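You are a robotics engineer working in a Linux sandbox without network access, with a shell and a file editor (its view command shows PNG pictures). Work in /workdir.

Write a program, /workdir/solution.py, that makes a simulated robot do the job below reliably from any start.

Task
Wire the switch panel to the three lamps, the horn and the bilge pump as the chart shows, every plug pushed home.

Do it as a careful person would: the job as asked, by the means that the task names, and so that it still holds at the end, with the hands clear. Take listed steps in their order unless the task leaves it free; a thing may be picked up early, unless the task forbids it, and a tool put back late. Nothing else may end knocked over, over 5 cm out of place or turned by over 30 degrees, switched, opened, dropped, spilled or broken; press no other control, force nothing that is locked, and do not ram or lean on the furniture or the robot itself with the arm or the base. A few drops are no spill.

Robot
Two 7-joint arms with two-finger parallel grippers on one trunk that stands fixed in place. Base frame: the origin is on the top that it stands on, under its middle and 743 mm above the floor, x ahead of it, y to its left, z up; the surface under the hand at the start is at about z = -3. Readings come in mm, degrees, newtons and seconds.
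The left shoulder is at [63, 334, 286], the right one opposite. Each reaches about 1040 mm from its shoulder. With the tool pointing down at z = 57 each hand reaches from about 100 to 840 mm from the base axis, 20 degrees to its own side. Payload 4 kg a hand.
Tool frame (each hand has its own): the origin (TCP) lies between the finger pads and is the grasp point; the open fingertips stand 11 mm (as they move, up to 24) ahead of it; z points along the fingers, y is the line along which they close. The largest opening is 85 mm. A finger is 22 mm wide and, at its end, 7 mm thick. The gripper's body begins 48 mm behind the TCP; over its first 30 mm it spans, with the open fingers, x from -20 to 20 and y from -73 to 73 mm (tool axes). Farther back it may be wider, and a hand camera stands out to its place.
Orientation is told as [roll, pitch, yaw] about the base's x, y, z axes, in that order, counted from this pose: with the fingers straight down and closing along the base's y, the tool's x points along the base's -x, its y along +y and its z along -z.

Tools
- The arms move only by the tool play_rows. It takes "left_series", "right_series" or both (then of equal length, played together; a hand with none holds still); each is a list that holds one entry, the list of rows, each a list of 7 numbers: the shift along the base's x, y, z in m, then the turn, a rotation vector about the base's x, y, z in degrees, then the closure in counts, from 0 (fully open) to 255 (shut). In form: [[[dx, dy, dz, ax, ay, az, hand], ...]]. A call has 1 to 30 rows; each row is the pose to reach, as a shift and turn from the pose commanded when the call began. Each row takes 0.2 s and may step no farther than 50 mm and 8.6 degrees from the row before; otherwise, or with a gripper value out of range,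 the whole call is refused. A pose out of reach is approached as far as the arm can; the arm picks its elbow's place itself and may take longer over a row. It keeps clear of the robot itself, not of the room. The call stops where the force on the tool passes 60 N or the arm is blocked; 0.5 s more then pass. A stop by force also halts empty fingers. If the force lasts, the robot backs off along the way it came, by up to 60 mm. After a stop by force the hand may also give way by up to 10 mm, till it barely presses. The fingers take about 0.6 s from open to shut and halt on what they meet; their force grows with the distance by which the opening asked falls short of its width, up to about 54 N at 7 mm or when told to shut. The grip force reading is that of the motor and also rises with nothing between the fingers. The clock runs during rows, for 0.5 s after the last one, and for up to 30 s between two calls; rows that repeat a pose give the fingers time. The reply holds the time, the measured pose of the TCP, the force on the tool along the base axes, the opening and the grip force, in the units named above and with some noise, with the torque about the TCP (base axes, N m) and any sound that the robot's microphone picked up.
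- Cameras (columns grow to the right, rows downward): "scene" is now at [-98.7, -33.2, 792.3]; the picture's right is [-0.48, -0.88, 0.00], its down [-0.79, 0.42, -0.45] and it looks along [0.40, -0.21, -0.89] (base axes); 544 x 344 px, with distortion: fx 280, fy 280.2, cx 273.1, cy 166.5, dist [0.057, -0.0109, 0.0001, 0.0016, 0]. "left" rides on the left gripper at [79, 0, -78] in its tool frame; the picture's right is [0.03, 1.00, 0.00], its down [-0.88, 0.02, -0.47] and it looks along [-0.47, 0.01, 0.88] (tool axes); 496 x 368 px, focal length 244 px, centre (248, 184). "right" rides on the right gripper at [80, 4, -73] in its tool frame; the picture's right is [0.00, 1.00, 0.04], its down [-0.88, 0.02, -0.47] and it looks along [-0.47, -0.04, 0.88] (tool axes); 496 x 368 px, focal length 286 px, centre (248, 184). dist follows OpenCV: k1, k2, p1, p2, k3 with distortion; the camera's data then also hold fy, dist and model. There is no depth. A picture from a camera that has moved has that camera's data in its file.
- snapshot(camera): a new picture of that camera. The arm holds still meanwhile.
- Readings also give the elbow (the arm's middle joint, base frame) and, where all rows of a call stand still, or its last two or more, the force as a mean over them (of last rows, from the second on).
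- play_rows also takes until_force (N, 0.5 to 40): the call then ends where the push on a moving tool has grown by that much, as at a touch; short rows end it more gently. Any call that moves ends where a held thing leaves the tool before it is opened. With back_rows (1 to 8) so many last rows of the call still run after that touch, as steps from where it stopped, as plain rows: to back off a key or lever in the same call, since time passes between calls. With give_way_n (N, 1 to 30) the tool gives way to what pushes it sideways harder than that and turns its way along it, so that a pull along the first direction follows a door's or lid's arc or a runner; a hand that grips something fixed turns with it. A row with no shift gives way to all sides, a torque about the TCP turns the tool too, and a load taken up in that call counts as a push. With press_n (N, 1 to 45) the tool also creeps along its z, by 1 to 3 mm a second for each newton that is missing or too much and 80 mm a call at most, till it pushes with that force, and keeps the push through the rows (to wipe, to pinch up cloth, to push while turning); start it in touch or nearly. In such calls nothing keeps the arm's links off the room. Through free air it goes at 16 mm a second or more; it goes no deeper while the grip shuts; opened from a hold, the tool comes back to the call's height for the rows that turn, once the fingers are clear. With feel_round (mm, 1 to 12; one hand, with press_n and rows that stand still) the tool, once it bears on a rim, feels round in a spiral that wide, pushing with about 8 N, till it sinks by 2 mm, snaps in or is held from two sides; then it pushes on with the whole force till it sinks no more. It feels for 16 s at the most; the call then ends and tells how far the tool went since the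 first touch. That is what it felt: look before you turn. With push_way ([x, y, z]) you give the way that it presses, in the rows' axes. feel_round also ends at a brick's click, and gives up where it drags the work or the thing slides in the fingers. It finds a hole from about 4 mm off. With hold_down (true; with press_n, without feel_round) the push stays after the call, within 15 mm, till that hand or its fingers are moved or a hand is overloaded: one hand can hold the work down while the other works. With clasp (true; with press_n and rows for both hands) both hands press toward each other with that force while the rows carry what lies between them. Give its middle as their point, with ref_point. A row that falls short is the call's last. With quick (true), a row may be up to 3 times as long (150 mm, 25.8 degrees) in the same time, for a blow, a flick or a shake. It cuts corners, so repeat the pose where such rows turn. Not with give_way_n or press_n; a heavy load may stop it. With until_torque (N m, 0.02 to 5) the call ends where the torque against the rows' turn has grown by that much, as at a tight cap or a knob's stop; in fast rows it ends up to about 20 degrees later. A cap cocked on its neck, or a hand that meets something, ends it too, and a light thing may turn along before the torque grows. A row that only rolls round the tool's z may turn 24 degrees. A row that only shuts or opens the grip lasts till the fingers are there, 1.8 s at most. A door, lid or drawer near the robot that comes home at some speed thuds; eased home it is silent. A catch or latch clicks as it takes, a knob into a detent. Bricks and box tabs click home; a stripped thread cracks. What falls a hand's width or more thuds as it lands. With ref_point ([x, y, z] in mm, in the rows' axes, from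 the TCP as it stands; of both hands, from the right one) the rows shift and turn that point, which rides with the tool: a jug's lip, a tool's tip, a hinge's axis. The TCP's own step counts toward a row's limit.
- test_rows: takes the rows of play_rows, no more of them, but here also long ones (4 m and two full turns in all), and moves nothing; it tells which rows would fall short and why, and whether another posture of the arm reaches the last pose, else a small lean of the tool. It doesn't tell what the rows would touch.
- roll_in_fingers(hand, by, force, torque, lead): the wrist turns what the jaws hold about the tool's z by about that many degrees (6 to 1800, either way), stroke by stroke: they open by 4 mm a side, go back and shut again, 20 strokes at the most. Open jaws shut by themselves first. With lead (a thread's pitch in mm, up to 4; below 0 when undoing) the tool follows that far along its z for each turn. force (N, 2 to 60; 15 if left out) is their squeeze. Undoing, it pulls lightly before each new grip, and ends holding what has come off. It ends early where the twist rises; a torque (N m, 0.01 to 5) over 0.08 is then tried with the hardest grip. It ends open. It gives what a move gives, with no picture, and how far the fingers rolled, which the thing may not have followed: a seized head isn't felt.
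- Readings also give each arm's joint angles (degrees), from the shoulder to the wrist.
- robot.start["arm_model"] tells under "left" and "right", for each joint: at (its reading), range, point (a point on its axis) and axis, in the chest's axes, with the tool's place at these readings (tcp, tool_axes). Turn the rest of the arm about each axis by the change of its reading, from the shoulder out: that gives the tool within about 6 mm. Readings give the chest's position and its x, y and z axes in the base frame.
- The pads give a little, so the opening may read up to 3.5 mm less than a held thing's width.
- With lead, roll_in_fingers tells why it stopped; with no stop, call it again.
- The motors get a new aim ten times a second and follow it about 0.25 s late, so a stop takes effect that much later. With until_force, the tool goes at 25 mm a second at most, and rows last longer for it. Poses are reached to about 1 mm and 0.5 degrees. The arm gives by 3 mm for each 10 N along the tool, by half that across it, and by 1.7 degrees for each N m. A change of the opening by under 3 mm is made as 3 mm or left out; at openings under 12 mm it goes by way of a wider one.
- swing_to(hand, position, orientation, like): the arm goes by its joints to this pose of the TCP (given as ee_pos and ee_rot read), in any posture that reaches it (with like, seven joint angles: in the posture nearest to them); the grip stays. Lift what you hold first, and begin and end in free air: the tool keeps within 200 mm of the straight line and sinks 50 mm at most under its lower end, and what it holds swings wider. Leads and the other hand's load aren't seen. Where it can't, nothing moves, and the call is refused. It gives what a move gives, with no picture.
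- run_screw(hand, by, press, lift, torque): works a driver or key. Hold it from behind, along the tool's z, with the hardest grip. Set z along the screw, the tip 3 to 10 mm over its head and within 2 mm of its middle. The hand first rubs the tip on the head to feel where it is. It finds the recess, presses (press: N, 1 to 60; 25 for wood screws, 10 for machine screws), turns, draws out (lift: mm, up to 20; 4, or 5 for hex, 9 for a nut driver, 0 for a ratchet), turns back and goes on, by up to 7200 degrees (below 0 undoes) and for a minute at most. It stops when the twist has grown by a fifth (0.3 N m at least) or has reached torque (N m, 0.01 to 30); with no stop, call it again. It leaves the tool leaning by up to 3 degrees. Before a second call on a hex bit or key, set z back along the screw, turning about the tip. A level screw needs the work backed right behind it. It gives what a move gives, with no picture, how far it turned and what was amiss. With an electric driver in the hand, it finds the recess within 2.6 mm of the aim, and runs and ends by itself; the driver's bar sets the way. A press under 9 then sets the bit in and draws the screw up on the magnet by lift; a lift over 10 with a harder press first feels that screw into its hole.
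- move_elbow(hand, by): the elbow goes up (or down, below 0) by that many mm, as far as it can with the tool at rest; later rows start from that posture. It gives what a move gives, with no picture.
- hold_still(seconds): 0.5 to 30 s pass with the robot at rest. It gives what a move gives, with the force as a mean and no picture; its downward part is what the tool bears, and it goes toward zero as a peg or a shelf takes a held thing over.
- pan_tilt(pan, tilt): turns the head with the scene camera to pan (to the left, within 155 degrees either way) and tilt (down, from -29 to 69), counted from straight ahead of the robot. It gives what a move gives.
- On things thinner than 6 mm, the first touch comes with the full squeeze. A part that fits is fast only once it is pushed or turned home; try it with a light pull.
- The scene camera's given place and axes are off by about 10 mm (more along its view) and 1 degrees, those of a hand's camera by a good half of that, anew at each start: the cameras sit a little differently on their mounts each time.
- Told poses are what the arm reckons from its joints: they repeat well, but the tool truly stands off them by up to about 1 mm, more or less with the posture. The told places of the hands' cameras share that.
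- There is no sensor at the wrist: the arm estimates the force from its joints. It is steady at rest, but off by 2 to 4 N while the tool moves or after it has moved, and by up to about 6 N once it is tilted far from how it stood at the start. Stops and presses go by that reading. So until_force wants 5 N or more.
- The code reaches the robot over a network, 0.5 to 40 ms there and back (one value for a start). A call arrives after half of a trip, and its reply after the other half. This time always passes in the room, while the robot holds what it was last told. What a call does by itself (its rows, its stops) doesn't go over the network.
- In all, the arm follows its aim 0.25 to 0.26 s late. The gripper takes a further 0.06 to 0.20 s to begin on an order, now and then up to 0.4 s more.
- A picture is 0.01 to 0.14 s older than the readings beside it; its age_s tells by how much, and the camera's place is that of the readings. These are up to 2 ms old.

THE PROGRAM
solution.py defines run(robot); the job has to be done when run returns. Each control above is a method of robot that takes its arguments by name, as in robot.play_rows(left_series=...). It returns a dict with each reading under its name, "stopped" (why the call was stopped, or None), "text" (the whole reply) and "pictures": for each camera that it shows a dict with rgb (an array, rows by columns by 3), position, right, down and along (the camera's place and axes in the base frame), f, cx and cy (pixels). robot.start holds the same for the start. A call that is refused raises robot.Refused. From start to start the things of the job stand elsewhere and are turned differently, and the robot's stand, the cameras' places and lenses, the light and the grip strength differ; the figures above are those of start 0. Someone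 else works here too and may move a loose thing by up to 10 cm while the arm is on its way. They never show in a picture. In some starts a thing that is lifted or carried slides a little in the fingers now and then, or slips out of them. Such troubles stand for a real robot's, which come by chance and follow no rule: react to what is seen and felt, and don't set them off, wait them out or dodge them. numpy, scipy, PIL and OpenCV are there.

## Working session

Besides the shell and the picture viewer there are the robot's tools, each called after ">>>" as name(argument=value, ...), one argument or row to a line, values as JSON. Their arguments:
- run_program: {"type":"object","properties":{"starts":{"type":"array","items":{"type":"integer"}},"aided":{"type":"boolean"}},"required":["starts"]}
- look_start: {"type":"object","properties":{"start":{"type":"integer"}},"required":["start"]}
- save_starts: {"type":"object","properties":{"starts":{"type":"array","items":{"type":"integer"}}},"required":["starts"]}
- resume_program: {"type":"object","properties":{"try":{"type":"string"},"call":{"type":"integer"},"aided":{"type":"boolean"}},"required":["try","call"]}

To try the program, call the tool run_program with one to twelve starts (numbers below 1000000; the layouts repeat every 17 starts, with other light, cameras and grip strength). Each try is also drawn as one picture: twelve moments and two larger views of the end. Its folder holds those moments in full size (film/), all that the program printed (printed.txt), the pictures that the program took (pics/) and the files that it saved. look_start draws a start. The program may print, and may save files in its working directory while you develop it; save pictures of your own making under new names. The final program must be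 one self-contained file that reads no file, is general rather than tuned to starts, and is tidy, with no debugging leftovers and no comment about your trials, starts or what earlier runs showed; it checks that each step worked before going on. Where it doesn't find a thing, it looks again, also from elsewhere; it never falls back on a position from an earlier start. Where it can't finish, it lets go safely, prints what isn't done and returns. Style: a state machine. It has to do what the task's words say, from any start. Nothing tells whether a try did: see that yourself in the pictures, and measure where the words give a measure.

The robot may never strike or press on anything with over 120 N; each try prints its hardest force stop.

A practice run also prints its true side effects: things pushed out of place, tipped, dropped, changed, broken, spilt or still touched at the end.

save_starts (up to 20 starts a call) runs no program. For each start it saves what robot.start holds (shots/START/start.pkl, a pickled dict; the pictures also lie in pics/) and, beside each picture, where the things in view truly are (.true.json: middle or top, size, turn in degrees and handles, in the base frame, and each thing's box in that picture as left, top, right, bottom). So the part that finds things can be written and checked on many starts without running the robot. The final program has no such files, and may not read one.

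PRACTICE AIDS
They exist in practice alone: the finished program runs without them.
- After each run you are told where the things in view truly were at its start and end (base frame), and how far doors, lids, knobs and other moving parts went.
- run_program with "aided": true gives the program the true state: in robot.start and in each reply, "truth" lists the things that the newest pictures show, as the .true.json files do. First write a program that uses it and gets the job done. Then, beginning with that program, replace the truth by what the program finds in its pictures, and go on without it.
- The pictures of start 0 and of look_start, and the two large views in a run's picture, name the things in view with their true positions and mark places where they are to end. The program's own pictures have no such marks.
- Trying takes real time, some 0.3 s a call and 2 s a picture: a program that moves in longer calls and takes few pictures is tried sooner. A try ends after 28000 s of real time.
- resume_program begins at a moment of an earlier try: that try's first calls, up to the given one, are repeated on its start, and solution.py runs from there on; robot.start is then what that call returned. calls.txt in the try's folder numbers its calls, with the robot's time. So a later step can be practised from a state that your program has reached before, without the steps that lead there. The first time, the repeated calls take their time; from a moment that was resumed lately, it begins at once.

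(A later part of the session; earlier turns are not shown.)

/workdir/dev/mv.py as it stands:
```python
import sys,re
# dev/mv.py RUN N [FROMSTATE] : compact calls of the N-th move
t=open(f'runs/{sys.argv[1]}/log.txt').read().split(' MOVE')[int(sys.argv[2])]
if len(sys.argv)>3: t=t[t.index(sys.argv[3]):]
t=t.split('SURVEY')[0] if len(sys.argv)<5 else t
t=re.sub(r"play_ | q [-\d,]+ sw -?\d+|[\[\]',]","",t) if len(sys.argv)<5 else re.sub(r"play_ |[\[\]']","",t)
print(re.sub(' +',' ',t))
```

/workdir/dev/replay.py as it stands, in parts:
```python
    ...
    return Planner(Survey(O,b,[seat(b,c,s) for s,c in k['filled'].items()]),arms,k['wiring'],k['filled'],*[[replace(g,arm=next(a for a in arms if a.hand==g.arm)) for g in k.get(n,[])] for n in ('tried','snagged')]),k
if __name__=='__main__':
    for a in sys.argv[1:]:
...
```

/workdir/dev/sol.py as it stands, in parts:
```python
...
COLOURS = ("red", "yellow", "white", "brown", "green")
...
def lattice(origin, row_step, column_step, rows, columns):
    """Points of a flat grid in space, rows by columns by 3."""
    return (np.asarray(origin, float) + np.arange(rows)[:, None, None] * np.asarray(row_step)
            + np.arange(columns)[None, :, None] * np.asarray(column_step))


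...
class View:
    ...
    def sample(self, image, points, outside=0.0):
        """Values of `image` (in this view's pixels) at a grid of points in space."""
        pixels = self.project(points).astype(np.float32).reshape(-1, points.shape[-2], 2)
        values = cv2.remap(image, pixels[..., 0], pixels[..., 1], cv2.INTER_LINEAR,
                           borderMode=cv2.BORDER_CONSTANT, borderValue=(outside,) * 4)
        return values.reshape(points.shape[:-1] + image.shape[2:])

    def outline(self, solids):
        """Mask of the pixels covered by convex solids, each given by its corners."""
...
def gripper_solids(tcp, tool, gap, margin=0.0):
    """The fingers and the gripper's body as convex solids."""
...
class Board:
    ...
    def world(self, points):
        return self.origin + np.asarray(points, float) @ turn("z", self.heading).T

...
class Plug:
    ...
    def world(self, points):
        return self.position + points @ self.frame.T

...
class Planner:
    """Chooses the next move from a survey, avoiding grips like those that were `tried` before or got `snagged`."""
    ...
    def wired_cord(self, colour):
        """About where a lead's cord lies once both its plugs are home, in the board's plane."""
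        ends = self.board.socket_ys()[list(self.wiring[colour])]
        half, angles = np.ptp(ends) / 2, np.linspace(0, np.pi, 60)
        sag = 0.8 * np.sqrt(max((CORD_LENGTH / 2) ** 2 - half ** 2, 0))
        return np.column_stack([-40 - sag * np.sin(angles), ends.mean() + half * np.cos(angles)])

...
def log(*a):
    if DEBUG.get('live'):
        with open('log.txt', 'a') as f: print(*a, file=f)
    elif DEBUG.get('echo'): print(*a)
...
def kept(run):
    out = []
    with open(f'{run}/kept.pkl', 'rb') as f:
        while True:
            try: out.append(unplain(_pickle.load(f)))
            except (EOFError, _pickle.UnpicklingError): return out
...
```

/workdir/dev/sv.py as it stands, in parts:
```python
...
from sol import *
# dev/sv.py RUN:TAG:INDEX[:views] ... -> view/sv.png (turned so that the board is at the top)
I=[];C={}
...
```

```bash
cd /workdir && cat > dev/top.py <<'EOF'
import sys; sys.path.insert(0,'dev')
from sol import *
# dev/top.py RUN:I,J,K [RUN:I..] [y0 y1] -> view/sv.png : top-down mosaics of surveys
def mosaic(k,y0,y1,c,depth=400):
    b=k['board'];G=b.world(lattice((10,y1,8),(-c,0,0),(0,-c,0),int(depth/c),int((y1-y0)/c)));best=np.full(G.shape[:2],1e9);im=np.zeros(G.shape,np.uint8)
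    for v in k['views']:
        ok=v.sample((~v.outline(gripper_solids(v.tcp,v.tool,v.gap,2)[1:])).astype(np.float32),G)>0.99
        d=np.where(ok,np.linalg.norm((G-v.position)[...,:2],axis=-1),2e9);m=d<best;im[m]=v.sample(v.rgb,G)[m];best[m]=d[m]
    return im
def sheet(I):
    n=min(len(I),1510//I[0].shape[1]);I=I+[0*I[0]]*(-len(I)%n)
    cv2.imwrite('view/sv.png',np.vstack([np.hstack(I[j:j+n]) for j in range(0,len(I),n)])[...,::-1])
if __name__=='__main__':
    A=[a for a in sys.argv[1:] if ':' in a];N=[int(a) for a in sys.argv[1:] if ':' not in a];y0,y1=N or (-330,420);I=[];c=1.25 if y1-y0<500 else 1.5
    for a in A:
        r,ii=a.split(':');K=[k for k in kept('runs/'+r) if k['tag']=='survey']
        for i in map(int,ii.split(',')):
            im=mosaic(K[i],y0,y1,c,360);cv2.putText(im,f'{r[9:]} s{i}',(3,im.shape[0]-5),0,0.6,(0,0,255),2);im[:,-1]=0;I.append(im)
    sheet(I)
EOF
python3 dev/top.py $(for s in 170 171 172 173 175 181 182 183 185 186; do echo 021_start$s:0; done)
```

```text
(no output)
```

View /workdir/view/sv.png

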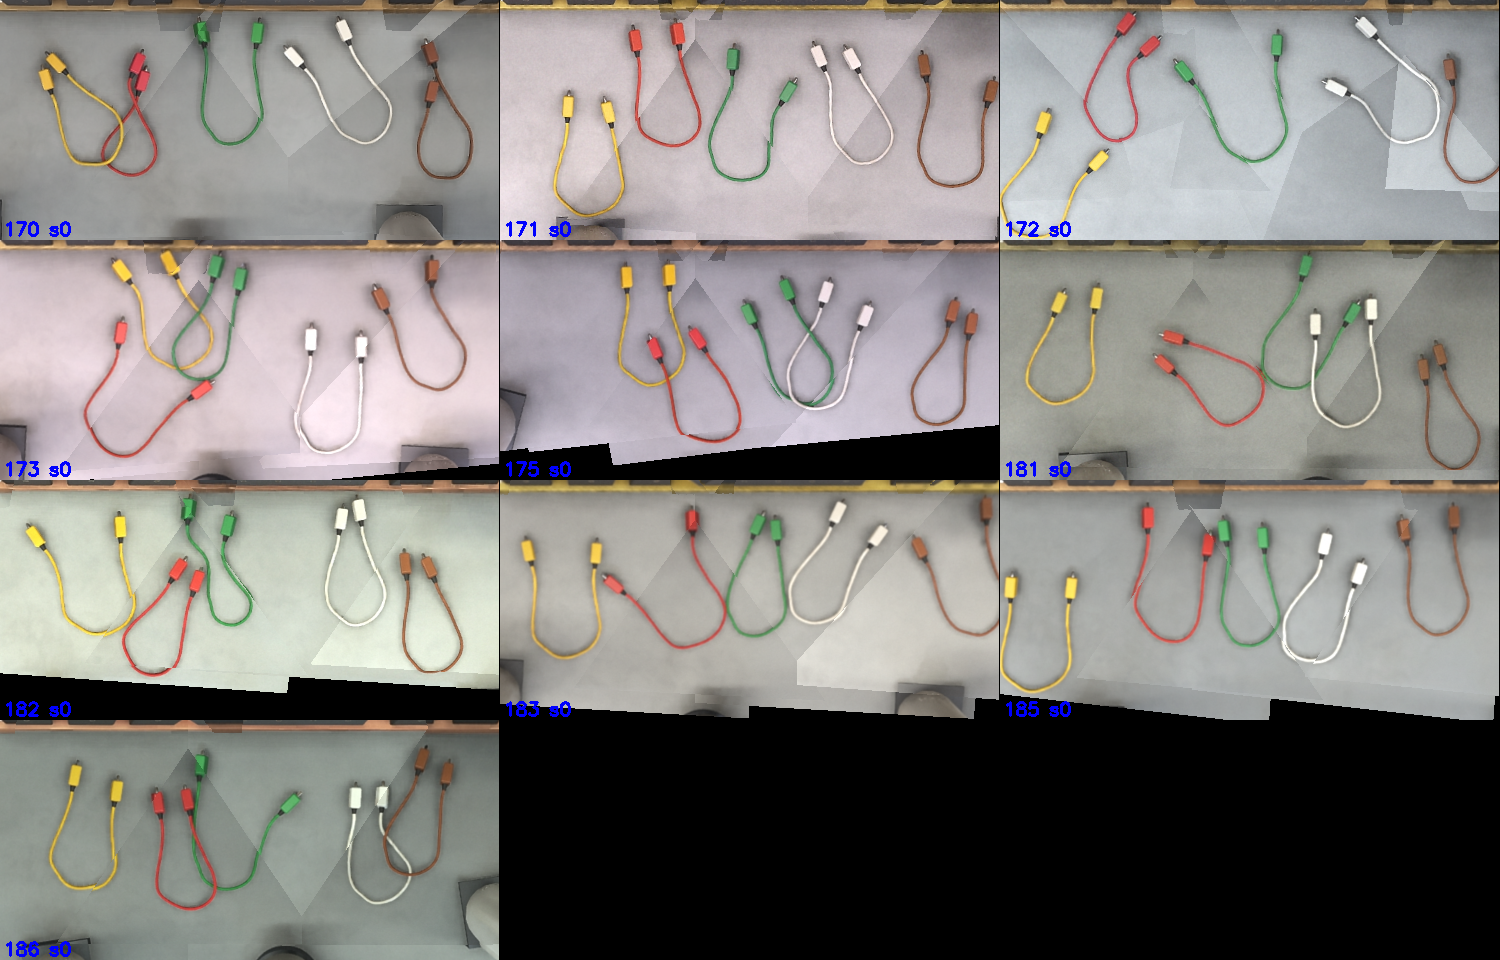

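```bash
cd /workdir && cat > dev/twins.py <<'EOF'
import sys,re,glob
# twin displacement for first-plug carries and plug shifts
R=re.compile(r'(\w)\((-?\d+),(-?\d+),(-?\d+) h(-?\d+)')
rows=[]
for run in sys.argv[1:]:
  for d in sorted(glob.glob(f'runs/{run}_*')):
    L=[l for l in open(d+'/log.txt') if l.startswith(' plugs') or l.startswith(' MOVE')]
    for a,m,b in zip(L,L[1:],L[2:]):
        if not(m.startswith(' MOVE') and ' w7 ' not in m):continue
        P=[(c,*map(int,r)) for c,*r in R.findall(m)];c=P[0][0]
        A=[(c2,*map(int,r)) for c2,*r in R.findall(a) if c2==c];B=[(c2,*map(int,r)) for c2,*r in R.findall(b) if c2==c]
        if len(A)<2:continue
        tw=[p for p in A if p!=P[0]][0];f=lambda p:f'({p[1]},{p[2]},{p[3]} h{p[4]})'
        rows.append((c+(m.split('-> ')[1].strip() if len(P)==1 else 'shift'),d[5:].replace('_start','/'),f(P[0])+('>'+f(P[1]) if len(P)>1 else ''),'tw',f(tw),'>',*[f(p) for p in B]))
for r in sorted(rows):print(*r)
EOF
python3 dev/twins.py 021; python3 dev/twins.py 016 017 018 019 020 2>/dev/null | grep -E '^.(shift|[0-4]) ' | grep -v ^b3
```

```text
b3 021/170 (-70,-224,8 h17) tw (-128,-226,8 h-13) > (-121,-152,8 h-96)
b3 021/171 (-90,-217,8 h8) tw (-131,-315,8 h-15) > (-125,-219,8 h-62)
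b3 021/172 (-94,-254,8 h8) tw (-101,-343,8 h-13) > (-138,-264,8 h-63)
b3 021/173 (-78,-150,8 h25) tw (-37,-227,8 h-1) > (-62,-191,8 h-48)
b3 021/175 (-98,-257,8 h-17) tw (-116,-285,8 h-11) > (-120,-202,8 h-60)
b3 021/181 (-184,-215,8 h9) tw (-162,-239,8 h15) > (-152,-232,8 h-71)
b3 021/182 (-116,-187,8 h5) tw (-121,-226,8 h18) > (-106,-210,8 h-41)
b3 021/182 (-116,-188,8 h5) tw (-122,-223,8 h22) > (-121,-226,8 h18) (-116,-187,8 h5)
b3 021/183 (-93,-210,8 h27) tw (-34,-309,8 h2) > (-91,-209,8 h-50)
b3 021/185 (-66,-186,8 h10) tw (-48,-261,8 h1) > (-62,-227,8 h-46)
b3 021/186 (-50,-212,8 h-19) tw (-71,-249,8 h-12) > (-84,-207,8 h-39)
g4 021/171 (-211,-143,8 h41) tw (-197,-284,8 h-6) > (-173,-263,8 h-89)
g9 021/170 (-154,13,7 h22) tw (-162,58,7 h26) > (-145,-107,8 h45)
g9 021/172 (-59,5,8 h-1) tw (-100,123,8 h38) > (-126,-50,8 h69)
g9 021/173 (-48,61,8 h-12) tw (-30,96,8 h-15) > (-162,-61,13 h79)
g9 021/175 (-64,-10,8 h22) tw (-100,47,8 h24) > (-136,-47,8 h68)
g9 021/181 (-87,-98,8 h-33) tw (-29,-37,8 h-16) > (-42,-73,8 h47)
g9 021/182 (-131,-14,8 h-25) tw (-105,82,8 h2) > (-149,-63,8 h59)
g9 021/183 (-64,7,7 h6) tw (-57,34,7 h-22) > (-112,-76,7 h50)
g9 021/185 (-179,13,8 h8) tw (-190,44,8 h-4) > (-162,-73,8 h82)
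g9 021/186 (-115,-15,8 h-44) tw (-57,119,8 h-7) > (-133,-89,10 h61)
gshift 021/171 (-242,-146,8 h-3)>(-198,-284,8 h-3) tw (-218,-131,8 h-10) > (-211,-143,8 h41) (-197,-284,8 h-6)
gshift 021/182 (-58,78,8 h-15)>(-134,-12,8 h-15) tw (-34,138,8 h-6) > (-105,82,8 h1) (-131,-13,8 h-25)
r0 021/172 (-60,197,8 h-47) tw (-26,232,8 h-37) > (-76,187,8 h27)
r0 021/173 (-222,121,8 h-58) tw (-129,240,8 h-8) > (-118,235,8 h49)
r0 021/175 (-196,147,8 h15) tw (-178,247,8 h20) > (-152,251,8 h66)
r0 021/183 (-51,132,7 h2) tw (-146,250,8 h52) > (-141,246,8 h67)
r5 021/170 (-164,245,7 h-7) tw (-135,213,8 h-22) > (-124,233,8 h-56)
r5 021/171 (-51,218,8 h10) tw (-41,154,8 h8) > (-63,196,8 h-31)
r5 021/182 (-125,155,8 h-32) tw (-143,126,8 h-20) > (-148,175,8 h-64)
r5 021/185 (-46,198,7 h2) tw (-88,109,8 h-11) > (-98,171,8 h-58)
w7 021/170 (-75,-21,8 h42) tw (-36,-95,8 h23) > (-61,-16,8 h-50)
w7 021/171 (-75,-58,8 h23) tw (-79,-106,8 h28) > (-90,-24,8 h-56)
w7 021/181 (-116,-52,8 h-1) tw (-94,-136,8 h-1) > (-129,-94,10 h-93)
w7 021/183 (-103,2,9 h70) tw (-29,-145,7 h19) > (-93,-118,15 h-82)
w7 021/185 (-85,-67,8 h-13) tw (-129,-118,8 h-19) > (-130,-19,8 h-73)
w7 021/186 (-251,-166,8 h-7) tw (-234,-189,8 h2) > (-196,4,8 h-90)
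wshift 021/182 (-36,-118,8 h11)>(-86,-332,8 h11) tw (-40,-90,8 h2) > (-40,-87,8 h5) (-35,-118,8 h10)
wshift 021/182 (-40,-87,8 h5)>(-126,36,8 h5) tw (-35,-118,8 h10) > (-128,51,11 h63)
wshift 021/183 (-43,-92,7 h29)>(-86,-4,8 h29) tw (-27,-154,7 h27) > (-29,-145,7 h12) (-67,-20,9 h38)
wshift 021/183 (-71,-19,10 h45)>(-102,4,8 h45) tw (-29,-145,7 h12) > (-103,2,9 h70) (-29,-145,7 h19)
y1 021/170 (-187,330,8 h23) tw (-156,359,8 h8) > (-148,264,8 h81)
y1 021/171 (-152,268,8 h13) tw (-150,319,8 h-2) > (-136,267,8 h74)
y1 021/175 (-42,167,8 h2) tw (-46,231,8 h4) > (-48,208,8 h33)
y1 021/181 (-77,276,8 h-8) tw (-83,332,8 h-22) > (-93,268,8 h55)
y1 021/182 (-188,195,8 h-5) tw (-160,302,8 h22) > (-150,239,8 h82)
y1 021/185 (-151,313,8 h-8) tw (-150,403,8 h-3) > (-140,269,8 h77)
y1 021/186 (-96,246,8 h-8) tw (-73,308,8 h-10) > (-103,204,8 h43)
y6 021/173 (-36,238,8 h37) tw (-26,166,8 h27) > (-28,170,8 h-3)
```

```bash
cd /workdir && python3 dev/mv.py 021_start173 4 | grep -A200 PUSH | cut -c1-170 | sed -e 's/ q [-0-9,]* sw [0-9]*//' | head -60
```

```text
PUSH
 #190 t305.9 r 386.6 -186.3 52.4 0.3 5.6 3.0 F -14.0 -0.8 8.1 g 15.5 
 #191 t306.8 r 386.7 -186.0 52.6 -0.3 5.8 3.0 F -23.0 -2.9 8.1 g 15.5 
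 #192 t307.7 r 391.5 -186.2 53.4 -0.1 5.1 2.8 F -23.0 -2.3 7.7 g 15.5 
 #193 t308.6 r 391.7 -186.2 53.5 0.0 5.5 2.8 F -30.1 -3.9 7.7 g 15.5 
 #194 t309.5 r 392.3 -186.2 53.0 0.0 5.8 2.8 F -35.5 -3.3 4.5 g 15.5 
 #195 t310.4 r 393.8 -186.4 52.7 0.0 5.1 2.6 F -35.2 -3.1 1.7 g 15.5 
 #196 t311.4 r 397.8 -185.9 52.4 -0.1 4.5 2.7 F -36.5 -2.3 2.1 g 15.5 
 #197 t312.3 r 398.0 -185.9 52.5 -0.1 4.7 2.7 F -38.6 -3.6 2.7 g 15.5 
 #198 t313.2 r 398.0 -185.8 52.5 -0.1 5.0 2.6 F -39.7 -4.3 2.5 g 15.5 
 #199 t314.1 r 398.1 -185.8 52.6 -0.1 5.3 2.5 F -40.3 -4.9 0.1 g 15.5 
 #200 t315.0 r 398.1 -185.8 52.6 0.0 5.4 2.5 F -40.4 -6.2 1.8 g 15.5 
 #201 t315.9 r 398.1 -185.8 52.7 0.2 5.9 2.5 F -40.9 -5.7 1.1 g 15.8 
 #202 t316.9 r 398.1 -185.8 52.7 0.2 5.9 2.5 F -39.7 -6.7 1.4 g 15.8 
 #203 t318.3 r 397.9 -185.9 52.6 0.1 5.4 2.6 F -1.4 -0.6 1.5 g 15.5 stopped in row 2 (right hand): the arm was blocked (hand on something outside); the commanded pose is 
 #204 t319.2 r 397.9 -185.9 52.6 0.2 5.5 2.6 F -1.2 -0.8 1.6 g 15.5 
 way left -3.2 
 #205 t320.5 r 395.9 -185.9 51.4 -0.1 0.3 2.5 F 0.5 -0.8 0.4 g 15.5 
 #206 t321.4 r 396.0 -186.1 51.4 -0.1 0.3 3.2 F -6.9 -1.1 2.8 g 15.5 
 #207 t322.4 r 397.1 -186.3 51.4 0.1 0.9 2.9 F -14.2 -2.1 5.1 g 15.5 
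 #208 t323.3 r 397.5 -186.0 51.1 -0.1 0.2 2.8 F -21.9 -2.6 4.4 g 15.5 
 #209 t324.2 r 397.6 -186.0 51.1 -0.1 0.3 2.8 F -29.3 -2.2 4.0 g 15.5 
 #210 t325.1 r 397.6 -186.0 51.1 -0.1 0.3 2.8 F -36.0 -2.6 6.0 g 15.5 
 #211 t326.0 r 397.6 -186.0 51.1 -0.1 0.5 2.6 F -37.3 -4.1 3.7 g 15.5 
 #212 t326.9 r 397.7 -185.9 51.2 0.0 0.6 2.5 F -37.4 -4.8 2.5 g 15.5 
 #213 t327.9 r 397.7 -186.0 51.2 0.2 0.6 2.5 F -37.6 -4.7 2.8 g 15.5 
 #214 t328.8 r 397.7 -186.0 51.2 0.2 0.7 2.4 F -37.9 -3.9 3.2 g 15.5 
 #215 t329.7 r 397.6 -186.0 51.1 0.2 0.6 2.3 F -37.9 -4.2 1.7 g 15.5 
 #216 t331.1 r 397.5 -186.0 51.2 0.1 0.5 2.4 F -1.0 0.0 1.2 g 15.5 stopped in row 2 (right hand): the arm was blocked (hand on something outside); the commanded pose is n
 #217 t332.0 r 397.5 -186.0 51.2 0.1 0.5 2.3 F -0.6 -0.2 1.1 g 15.5 
 way left -4.5 
 #218 t333.3 r 395.7 -186.0 50.0 -0.1 -4.6 2.8 F 0.5 -0.2 1.5 g 15.5 
 #219 t334.3 r 395.6 -186.2 49.9 0.3 -4.7 2.8 F -6.6 -0.2 3.9 g 15.5 
 #220 t335.2 r 395.7 -186.0 50.0 -0.3 -4.4 2.9 F -15.2 -1.7 4.3 g 15.5 
 #221 t336.1 r 395.8 -186.1 50.0 0.0 -4.5 2.8 F -24.1 -1.9 7.3 g 15.5 
 #222 t337.0 r 396.0 -186.1 50.1 0.0 -3.9 2.9 F -30.2 -3.3 5.0 g 15.5 
 #223 t337.9 r 395.7 -186.0 50.0 0.0 -4.7 2.7 F -36.4 -3.8 7.8 g 15.5 
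 #224 t338.8 r 395.9 -186.0 50.0 0.1 -4.3 2.7 F -36.1 -2.8 3.4 g 15.5 
 #225 t339.8 r 395.9 -186.0 50.0 0.1 -4.3 2.5 F -36.8 -3.3 5.2 g 15.5 
 #226 t340.7 r 395.9 -185.9 50.1 -0.1 -4.2 2.3 F -36.6 -3.2 3.7 g 15.5 
 #227 t341.6 r 395.8 -186.0 50.0 0.1 -4.5 2.2 F -37.2 -2.9 2.3 g 15.5 
 #228 t343.0 r 395.6 -185.9 50.0 0.1 -4.5 2.1 F -0.9 -0.8 2.3 g 15.5 stopped in row 2 (right hand): the arm was blocked (hand on something outside); the commanded pose is
 #229 t343.9 r 395.6 -185.9 50.0 0.1 -4.5 2.1 F -0.3 -0.5 1.5 g 15.5 
 way left -4.3 
 #230 t345.2 r 398.2 -185.8 53.3 -0.1 9.5 2.9 F -8.1 -1.6 3.7 g 15.5 
 #231 t346.2 r 398.3 -185.8 53.4 -0.1 10.3 2.9 F -14.0 -1.2 3.6 g 15.5 
 #232 t347.1 r 398.4 -185.8 53.6 -0.1 11.0 2.8 F -22.4 -3.1 6.9 g 15.5 
 #233 t348.0 r 398.3 -185.8 53.6 -0.1 10.9 2.8 F -30.3 -2.7 6.4 g 15.5 
 #234 t348.9 r 398.3 -185.8 53.6 0.0 10.9 2.9 F -37.0 -2.6 5.8 g 15.5 
 #235 t349.8 r 398.3 -185.8 53.5 0.0 10.6 2.8 F -38.7 -5.9 3.9 g 15.5 
 #236 t350.8 r 398.3 -185.8 53.5 0.0 10.4 2.6 F -39.4 -6.0 3.6 g 15.5 
 #237 t351.7 r 398.3 -185.8 53.5 0.0 10.4 2.6 F -40.7 -6.9 0.9 g 15.5 
 #238 t352.6 r 398.3 -185.8 53.5 0.1 10.4 2.5 F -40.8 -6.3 0.5 g 15.5 
 #239 t353.5 r 398.3 -185.8 53.5 0.2 10.4 2.5 F -41.4 -8.2 2.5 g 15.5 
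 #240 t354.4 r 398.3 -185.8 53.4 0.3 10.3 2.6 F -40.7 -7.1 -0.4 g 15.5 
 #241 t355.8 r 398.2 -185.8 53.5 0.2 10.3 2.6 F -1.6 -1.8 1.3 g 15.5 stopped in row 2 (right hand): the arm was blocked (hand on something outside); the commanded pose is
 #242 t356.8 r 398.2 -185.8 53.5 0.2 10.4 2.6 F -1.5 -1.8 1.4 g 15.5 
 way left -1.8 
TROUBLE the green plug did not snap home
RECOVER
```

```bash
cd /workdir && cat > dev/loops.py <<'EOF'
import sys; sys.path.insert(0,'dev')
from top import *
from types import SimpleNamespace as NS
I=[]
for r in sys.argv[1:]:
    k=[k for k in kept('runs/'+r) if k['tag']=='survey'][-1];im=mosaic(k,-330,420,1.5,260)
    P=NS(board=k['board'],wiring=k['wiring'])
    for c in COLOURS:
        w=Planner.wired_cord(P,c)
        for x,y in w[::2]: cv2.circle(im,(int((420-y)/1.5),int((10-x)/1.5)),1,(0,0,255),-1)
    cv2.putText(im,r[9:],(3,im.shape[0]-5),0,0.6,(0,0,255),2);I.append(im)
sheet(I)
EOF
python3 dev/loops.py $(for s in 170 171 172 175 182 185 186 181 183; do echo 021_start$s; done)
```

```text
(no output)
```

View /workdir/view/sv.png

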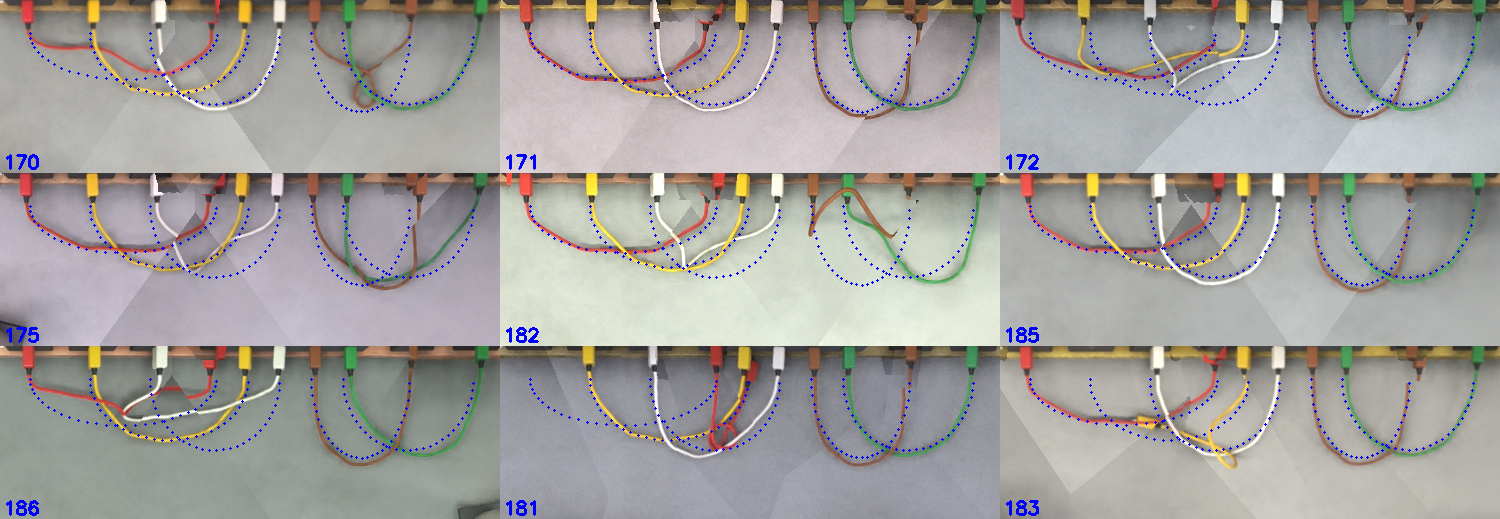

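```bash
cd /workdir && grep -n -A22 'did not snap' runs/021_start173/log.txt | cut -c1-200 | sed -e 's/ q [-0-9,]* sw [0-9]*//' | head -26; grep ' board' runs/021_start173/log.txt | cut -c1-80; grep ' plugs' runs/021_start173/log.txt | sed -n 4,6p
```

```text
271:TROUBLE the green plug did not snap home
272-RECOVER
273-   #243 t359.0 play_ r [358.7, -188.3, 53.5] [0.2, 10.3, 2.6] F [2.0, -0.4, 1.7] g 15.5 ['until_force']  
274-LAY_DOWN
275-   #244 t361.6 play_ r [358.8, -187.9, 76.5] [0.3, 10.4, 2.5] F [-0.1, 0.4, -0.2] g 15.5 ['until_force']  
276-   #245 t368.1 play_ r [339.3, -259.2, 75.8] [0.2, 7.8, 26.0] F [-0.5, -0.6, 0.2] g 15.8 ['until_force']  
277-   #246 t374.2 play_ r [320.9, -326.2, 76.2] [-0.1, 5.2, 47.7] F [0.7, -0.9, 0.3] g 15.8 ['until_force']  
278-   #247 t379.1 play_ r [321.9, -325.8, 22.0] [0.1, 4.9, 47.7] F [1.8, -1.0, 5.2] g 15.8 ['until_force']  
279-   #248 t380.4 play_ r [321.9, -325.9, 21.1] [0.1, 4.9, 47.6] F [1.7, -0.5, 2.8] g 25.7   
280-   #249 t383.3 play_ r [325.4, -322.5, 79.2] [0.1, 4.9, 47.6] F [-1.3, -0.9, 0.2] g 25.7 ['until_force']  
281-SURVEY
282-   #250 t385.4 play_ r [274.6, -279.6, 234.1] [-0.2, 4.9, 9.1] F [-0.3, -1.3, 1.8] g 84.8   
283-   #251 t386.8 move_ r [274.6, -279.6, 233.7] [-0.1, 5.0, 9.3] F [0.3, -0.9, 2.3] g 84.8   
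284-   #252 t387.5 play_ r [266.2, -272.2, 247.6] [-0.2, 4.9, 3.1] F [2.3, -0.6, 0.4] g 84.8   
285-   #254 t389.2 play_ r [345.5, -98.8, 230.7] [-0.2, 25.2, 2.5] F [-0.1, -2.5, 1.5] g 84.8   
286-   #256 t390.9 play_ r [249.9, 67.3, 248.1] [0.2, 5.0, 2.7] F [1.5, -1.7, 0.8] g 84.8   
287-   #258 t392.8 play_ r [331.1, 215.9, 230.3] [6.5, 24.9, 5.6] F [1.2, -1.8, 1.7] g 84.8   
288-   #260 t395.5 play_ r [262.4, 306.0, 238.8] [12.4, 14.9, 6.2] F [0.3, -1.5, 2.6] g 84.8   
289-   #262 t397.9 play_ r [224.5, 145.4, 230.6] [-0.1, 25.0, 2.7] F [-0.1, -1.2, 2.6] g 84.8   
290-   #264 t400.2 play_ r [271.6, -16.1, 211.2] [-0.1, 35.0, 2.8] F [0.5, -2.5, 2.1] g 84.8   
291-   #266 t401.8 play_ r [239.1, -184.3, 230.6] [0.5, 24.8, 2.8] F [0.7, -0.8, 1.1] g 84.8   
292-   #268 t403.5 play_ r [339.4, -389.0, 231.0] [0.3, 25.2, 2.6] F [0.0, 0.0, 1.8] g 84.8   
293- plugs r(-222,121,8 h-58 p0 L0.89) r(-129,240,8 h-8 p0 L0.89) y(-26,165,8 h26 p-1 L0.84) y(-36,238,8 h37 p0 L0.84) w(-150,-121,8 h0 p0 L0.84) w(-139,-91,8 h-18 p0 L0.78)
 board [403.6 -86.4  -8.4] 2.7772547835809687 1.0305982902916948 0.0951703630202
 plugs r(-222,121,8 h-58 p0 L0.90) r(-129,240,8 h-8 p0 L0.89) y(-25,165,8 h27 p0 L0.81) y(-36,238,8 h38 p0 L0.84) w(-149,-121,8 h-178 p0 L0.75) w(-138,-91,8 h-16 p0 L0.74) g(-162,-61,13 h79 p0 L0.88)
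 plugs r(-222,121,8 h-58 p0 L0.89) r(-129,240,8 h-8 p0 L0.89) y(-26,165,8 h26 p-1 L0.84) y(-36,238,8 h37 p0 L0.84) w(-150,-121,8 h0 p0 L0.84) w(-139,-91,8 h-18 p0 L0.78)
 plugs r(-118,235,8 h49 p0 L0.91) y(-26,165,8 h27 p-2 L0.81) y(-36,237,8 h36 p0 L0.84) w(-150,-121,8 h0 p0 L0.86) w(-139,-91,8 h-18 p0 L0.79) g(-71,-210,8 h24 p0 L0.77)
```

```bash
cd /workdir && grep -E '^ (plugs|MOVE)' runs/021_start183/log.txt | sed -n 7,24p | cut -c1-220; python3 dev/top.py 021_start183:2,4,5,6,12 021_start181:8,9,10,11,12 -100 400
```

```text
 plugs y(-96,378,8 h14 p0 L0.82) w(-74,-146,7 h-37 p0 L0.93) w(-39,-86,7 h-26 p0 L0.88) b(-91,-209,8 h-50 p-1 L0.87) g(-57,34,7 h-22 p0 L0.88) g(-64,6,7 h6 p0 L0.87)
 MOVE -5.3 l b(-91,-209,8 h-50 p-1 L0.87) w15 a-4 g29 r0 p-1 c0.7 -> 8
 plugs y(-96,378,8 h14 p0 L0.82) y(-100,276,7 h-4 p0 L0.74) w(-73,-146,7 h-37 p0 L0.91) w(-38,-86,7 h-25 p0 L0.89) g(-57,34,7 h-22 p0 L0.88) g(-64,7,7 h6 p0 L0.87)
 MOVE 4.4 r g(-64,7,7 h6 p0 L0.87) w15 a-4 g25 r0 p0 c1.1 -> 9
 plugs y(-96,378,7 h14 p0 L0.83) w(-43,-92,7 h29 p0 L0.90) w(-28,-155,7 h29 p0 L0.89) g(-112,-76,7 h50 p0 L0.85)
 MOVE 0.7 r y(-96,378,7 h14 p0 L0.83) w15 a-4 g29 r0 p0 c0.7 -> 1
 plugs w(-43,-92,7 h29 p0 L0.90) w(-27,-154,7 h27 p0 L0.90) g(-112,-76,7 h50 p0 L0.84)
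 MOVE -2.1 r w(-43,-92,7 h29 p0 L0.90) w15 a-4 g29 r0 p0 c0.5 -> w(-86,-4,8 h29 p0 L0.00)
 plugs w(-29,-145,7 h12 p0 L0.89) w(-67,-20,9 h38 p2 L0.88) g(-110,-83,8 h59 p-1 L0.88)
 MOVE -5.3 r g(-110,-83,8 h59 p-1 L0.88) w15 a-4 g27 r0 p-1 c0.7 -> 4
 plugs w(-29,-145,7 h12 p0 L0.92) w(-71,-19,10 h45 p8 L0.87)
 MOVE 4.5 r w(-71,-19,10 h45 p8 L0.87) w15 a2 g25 r0 p13 c1.4 -> w(-102,4,8 h45 p0 L0.00)
 plugs w(-103,2,9 h70 p4 L0.91) w(-29,-145,7 h19 p0 L0.89)
 MOVE 6.5 r w(-103,2,9 h70 p4 L0.91) w15 a-4 g29 r0 p4 c0.5 -> 7
 plugs w(-93,-118,15 h-82 p21 L0.84)
 MOVE 1.0 r w(-93,-118,15 h-82 p21 L0.84) w15 a-4 g29 r0 p21 c1.0 -> 2
 plugs
 plugs
```

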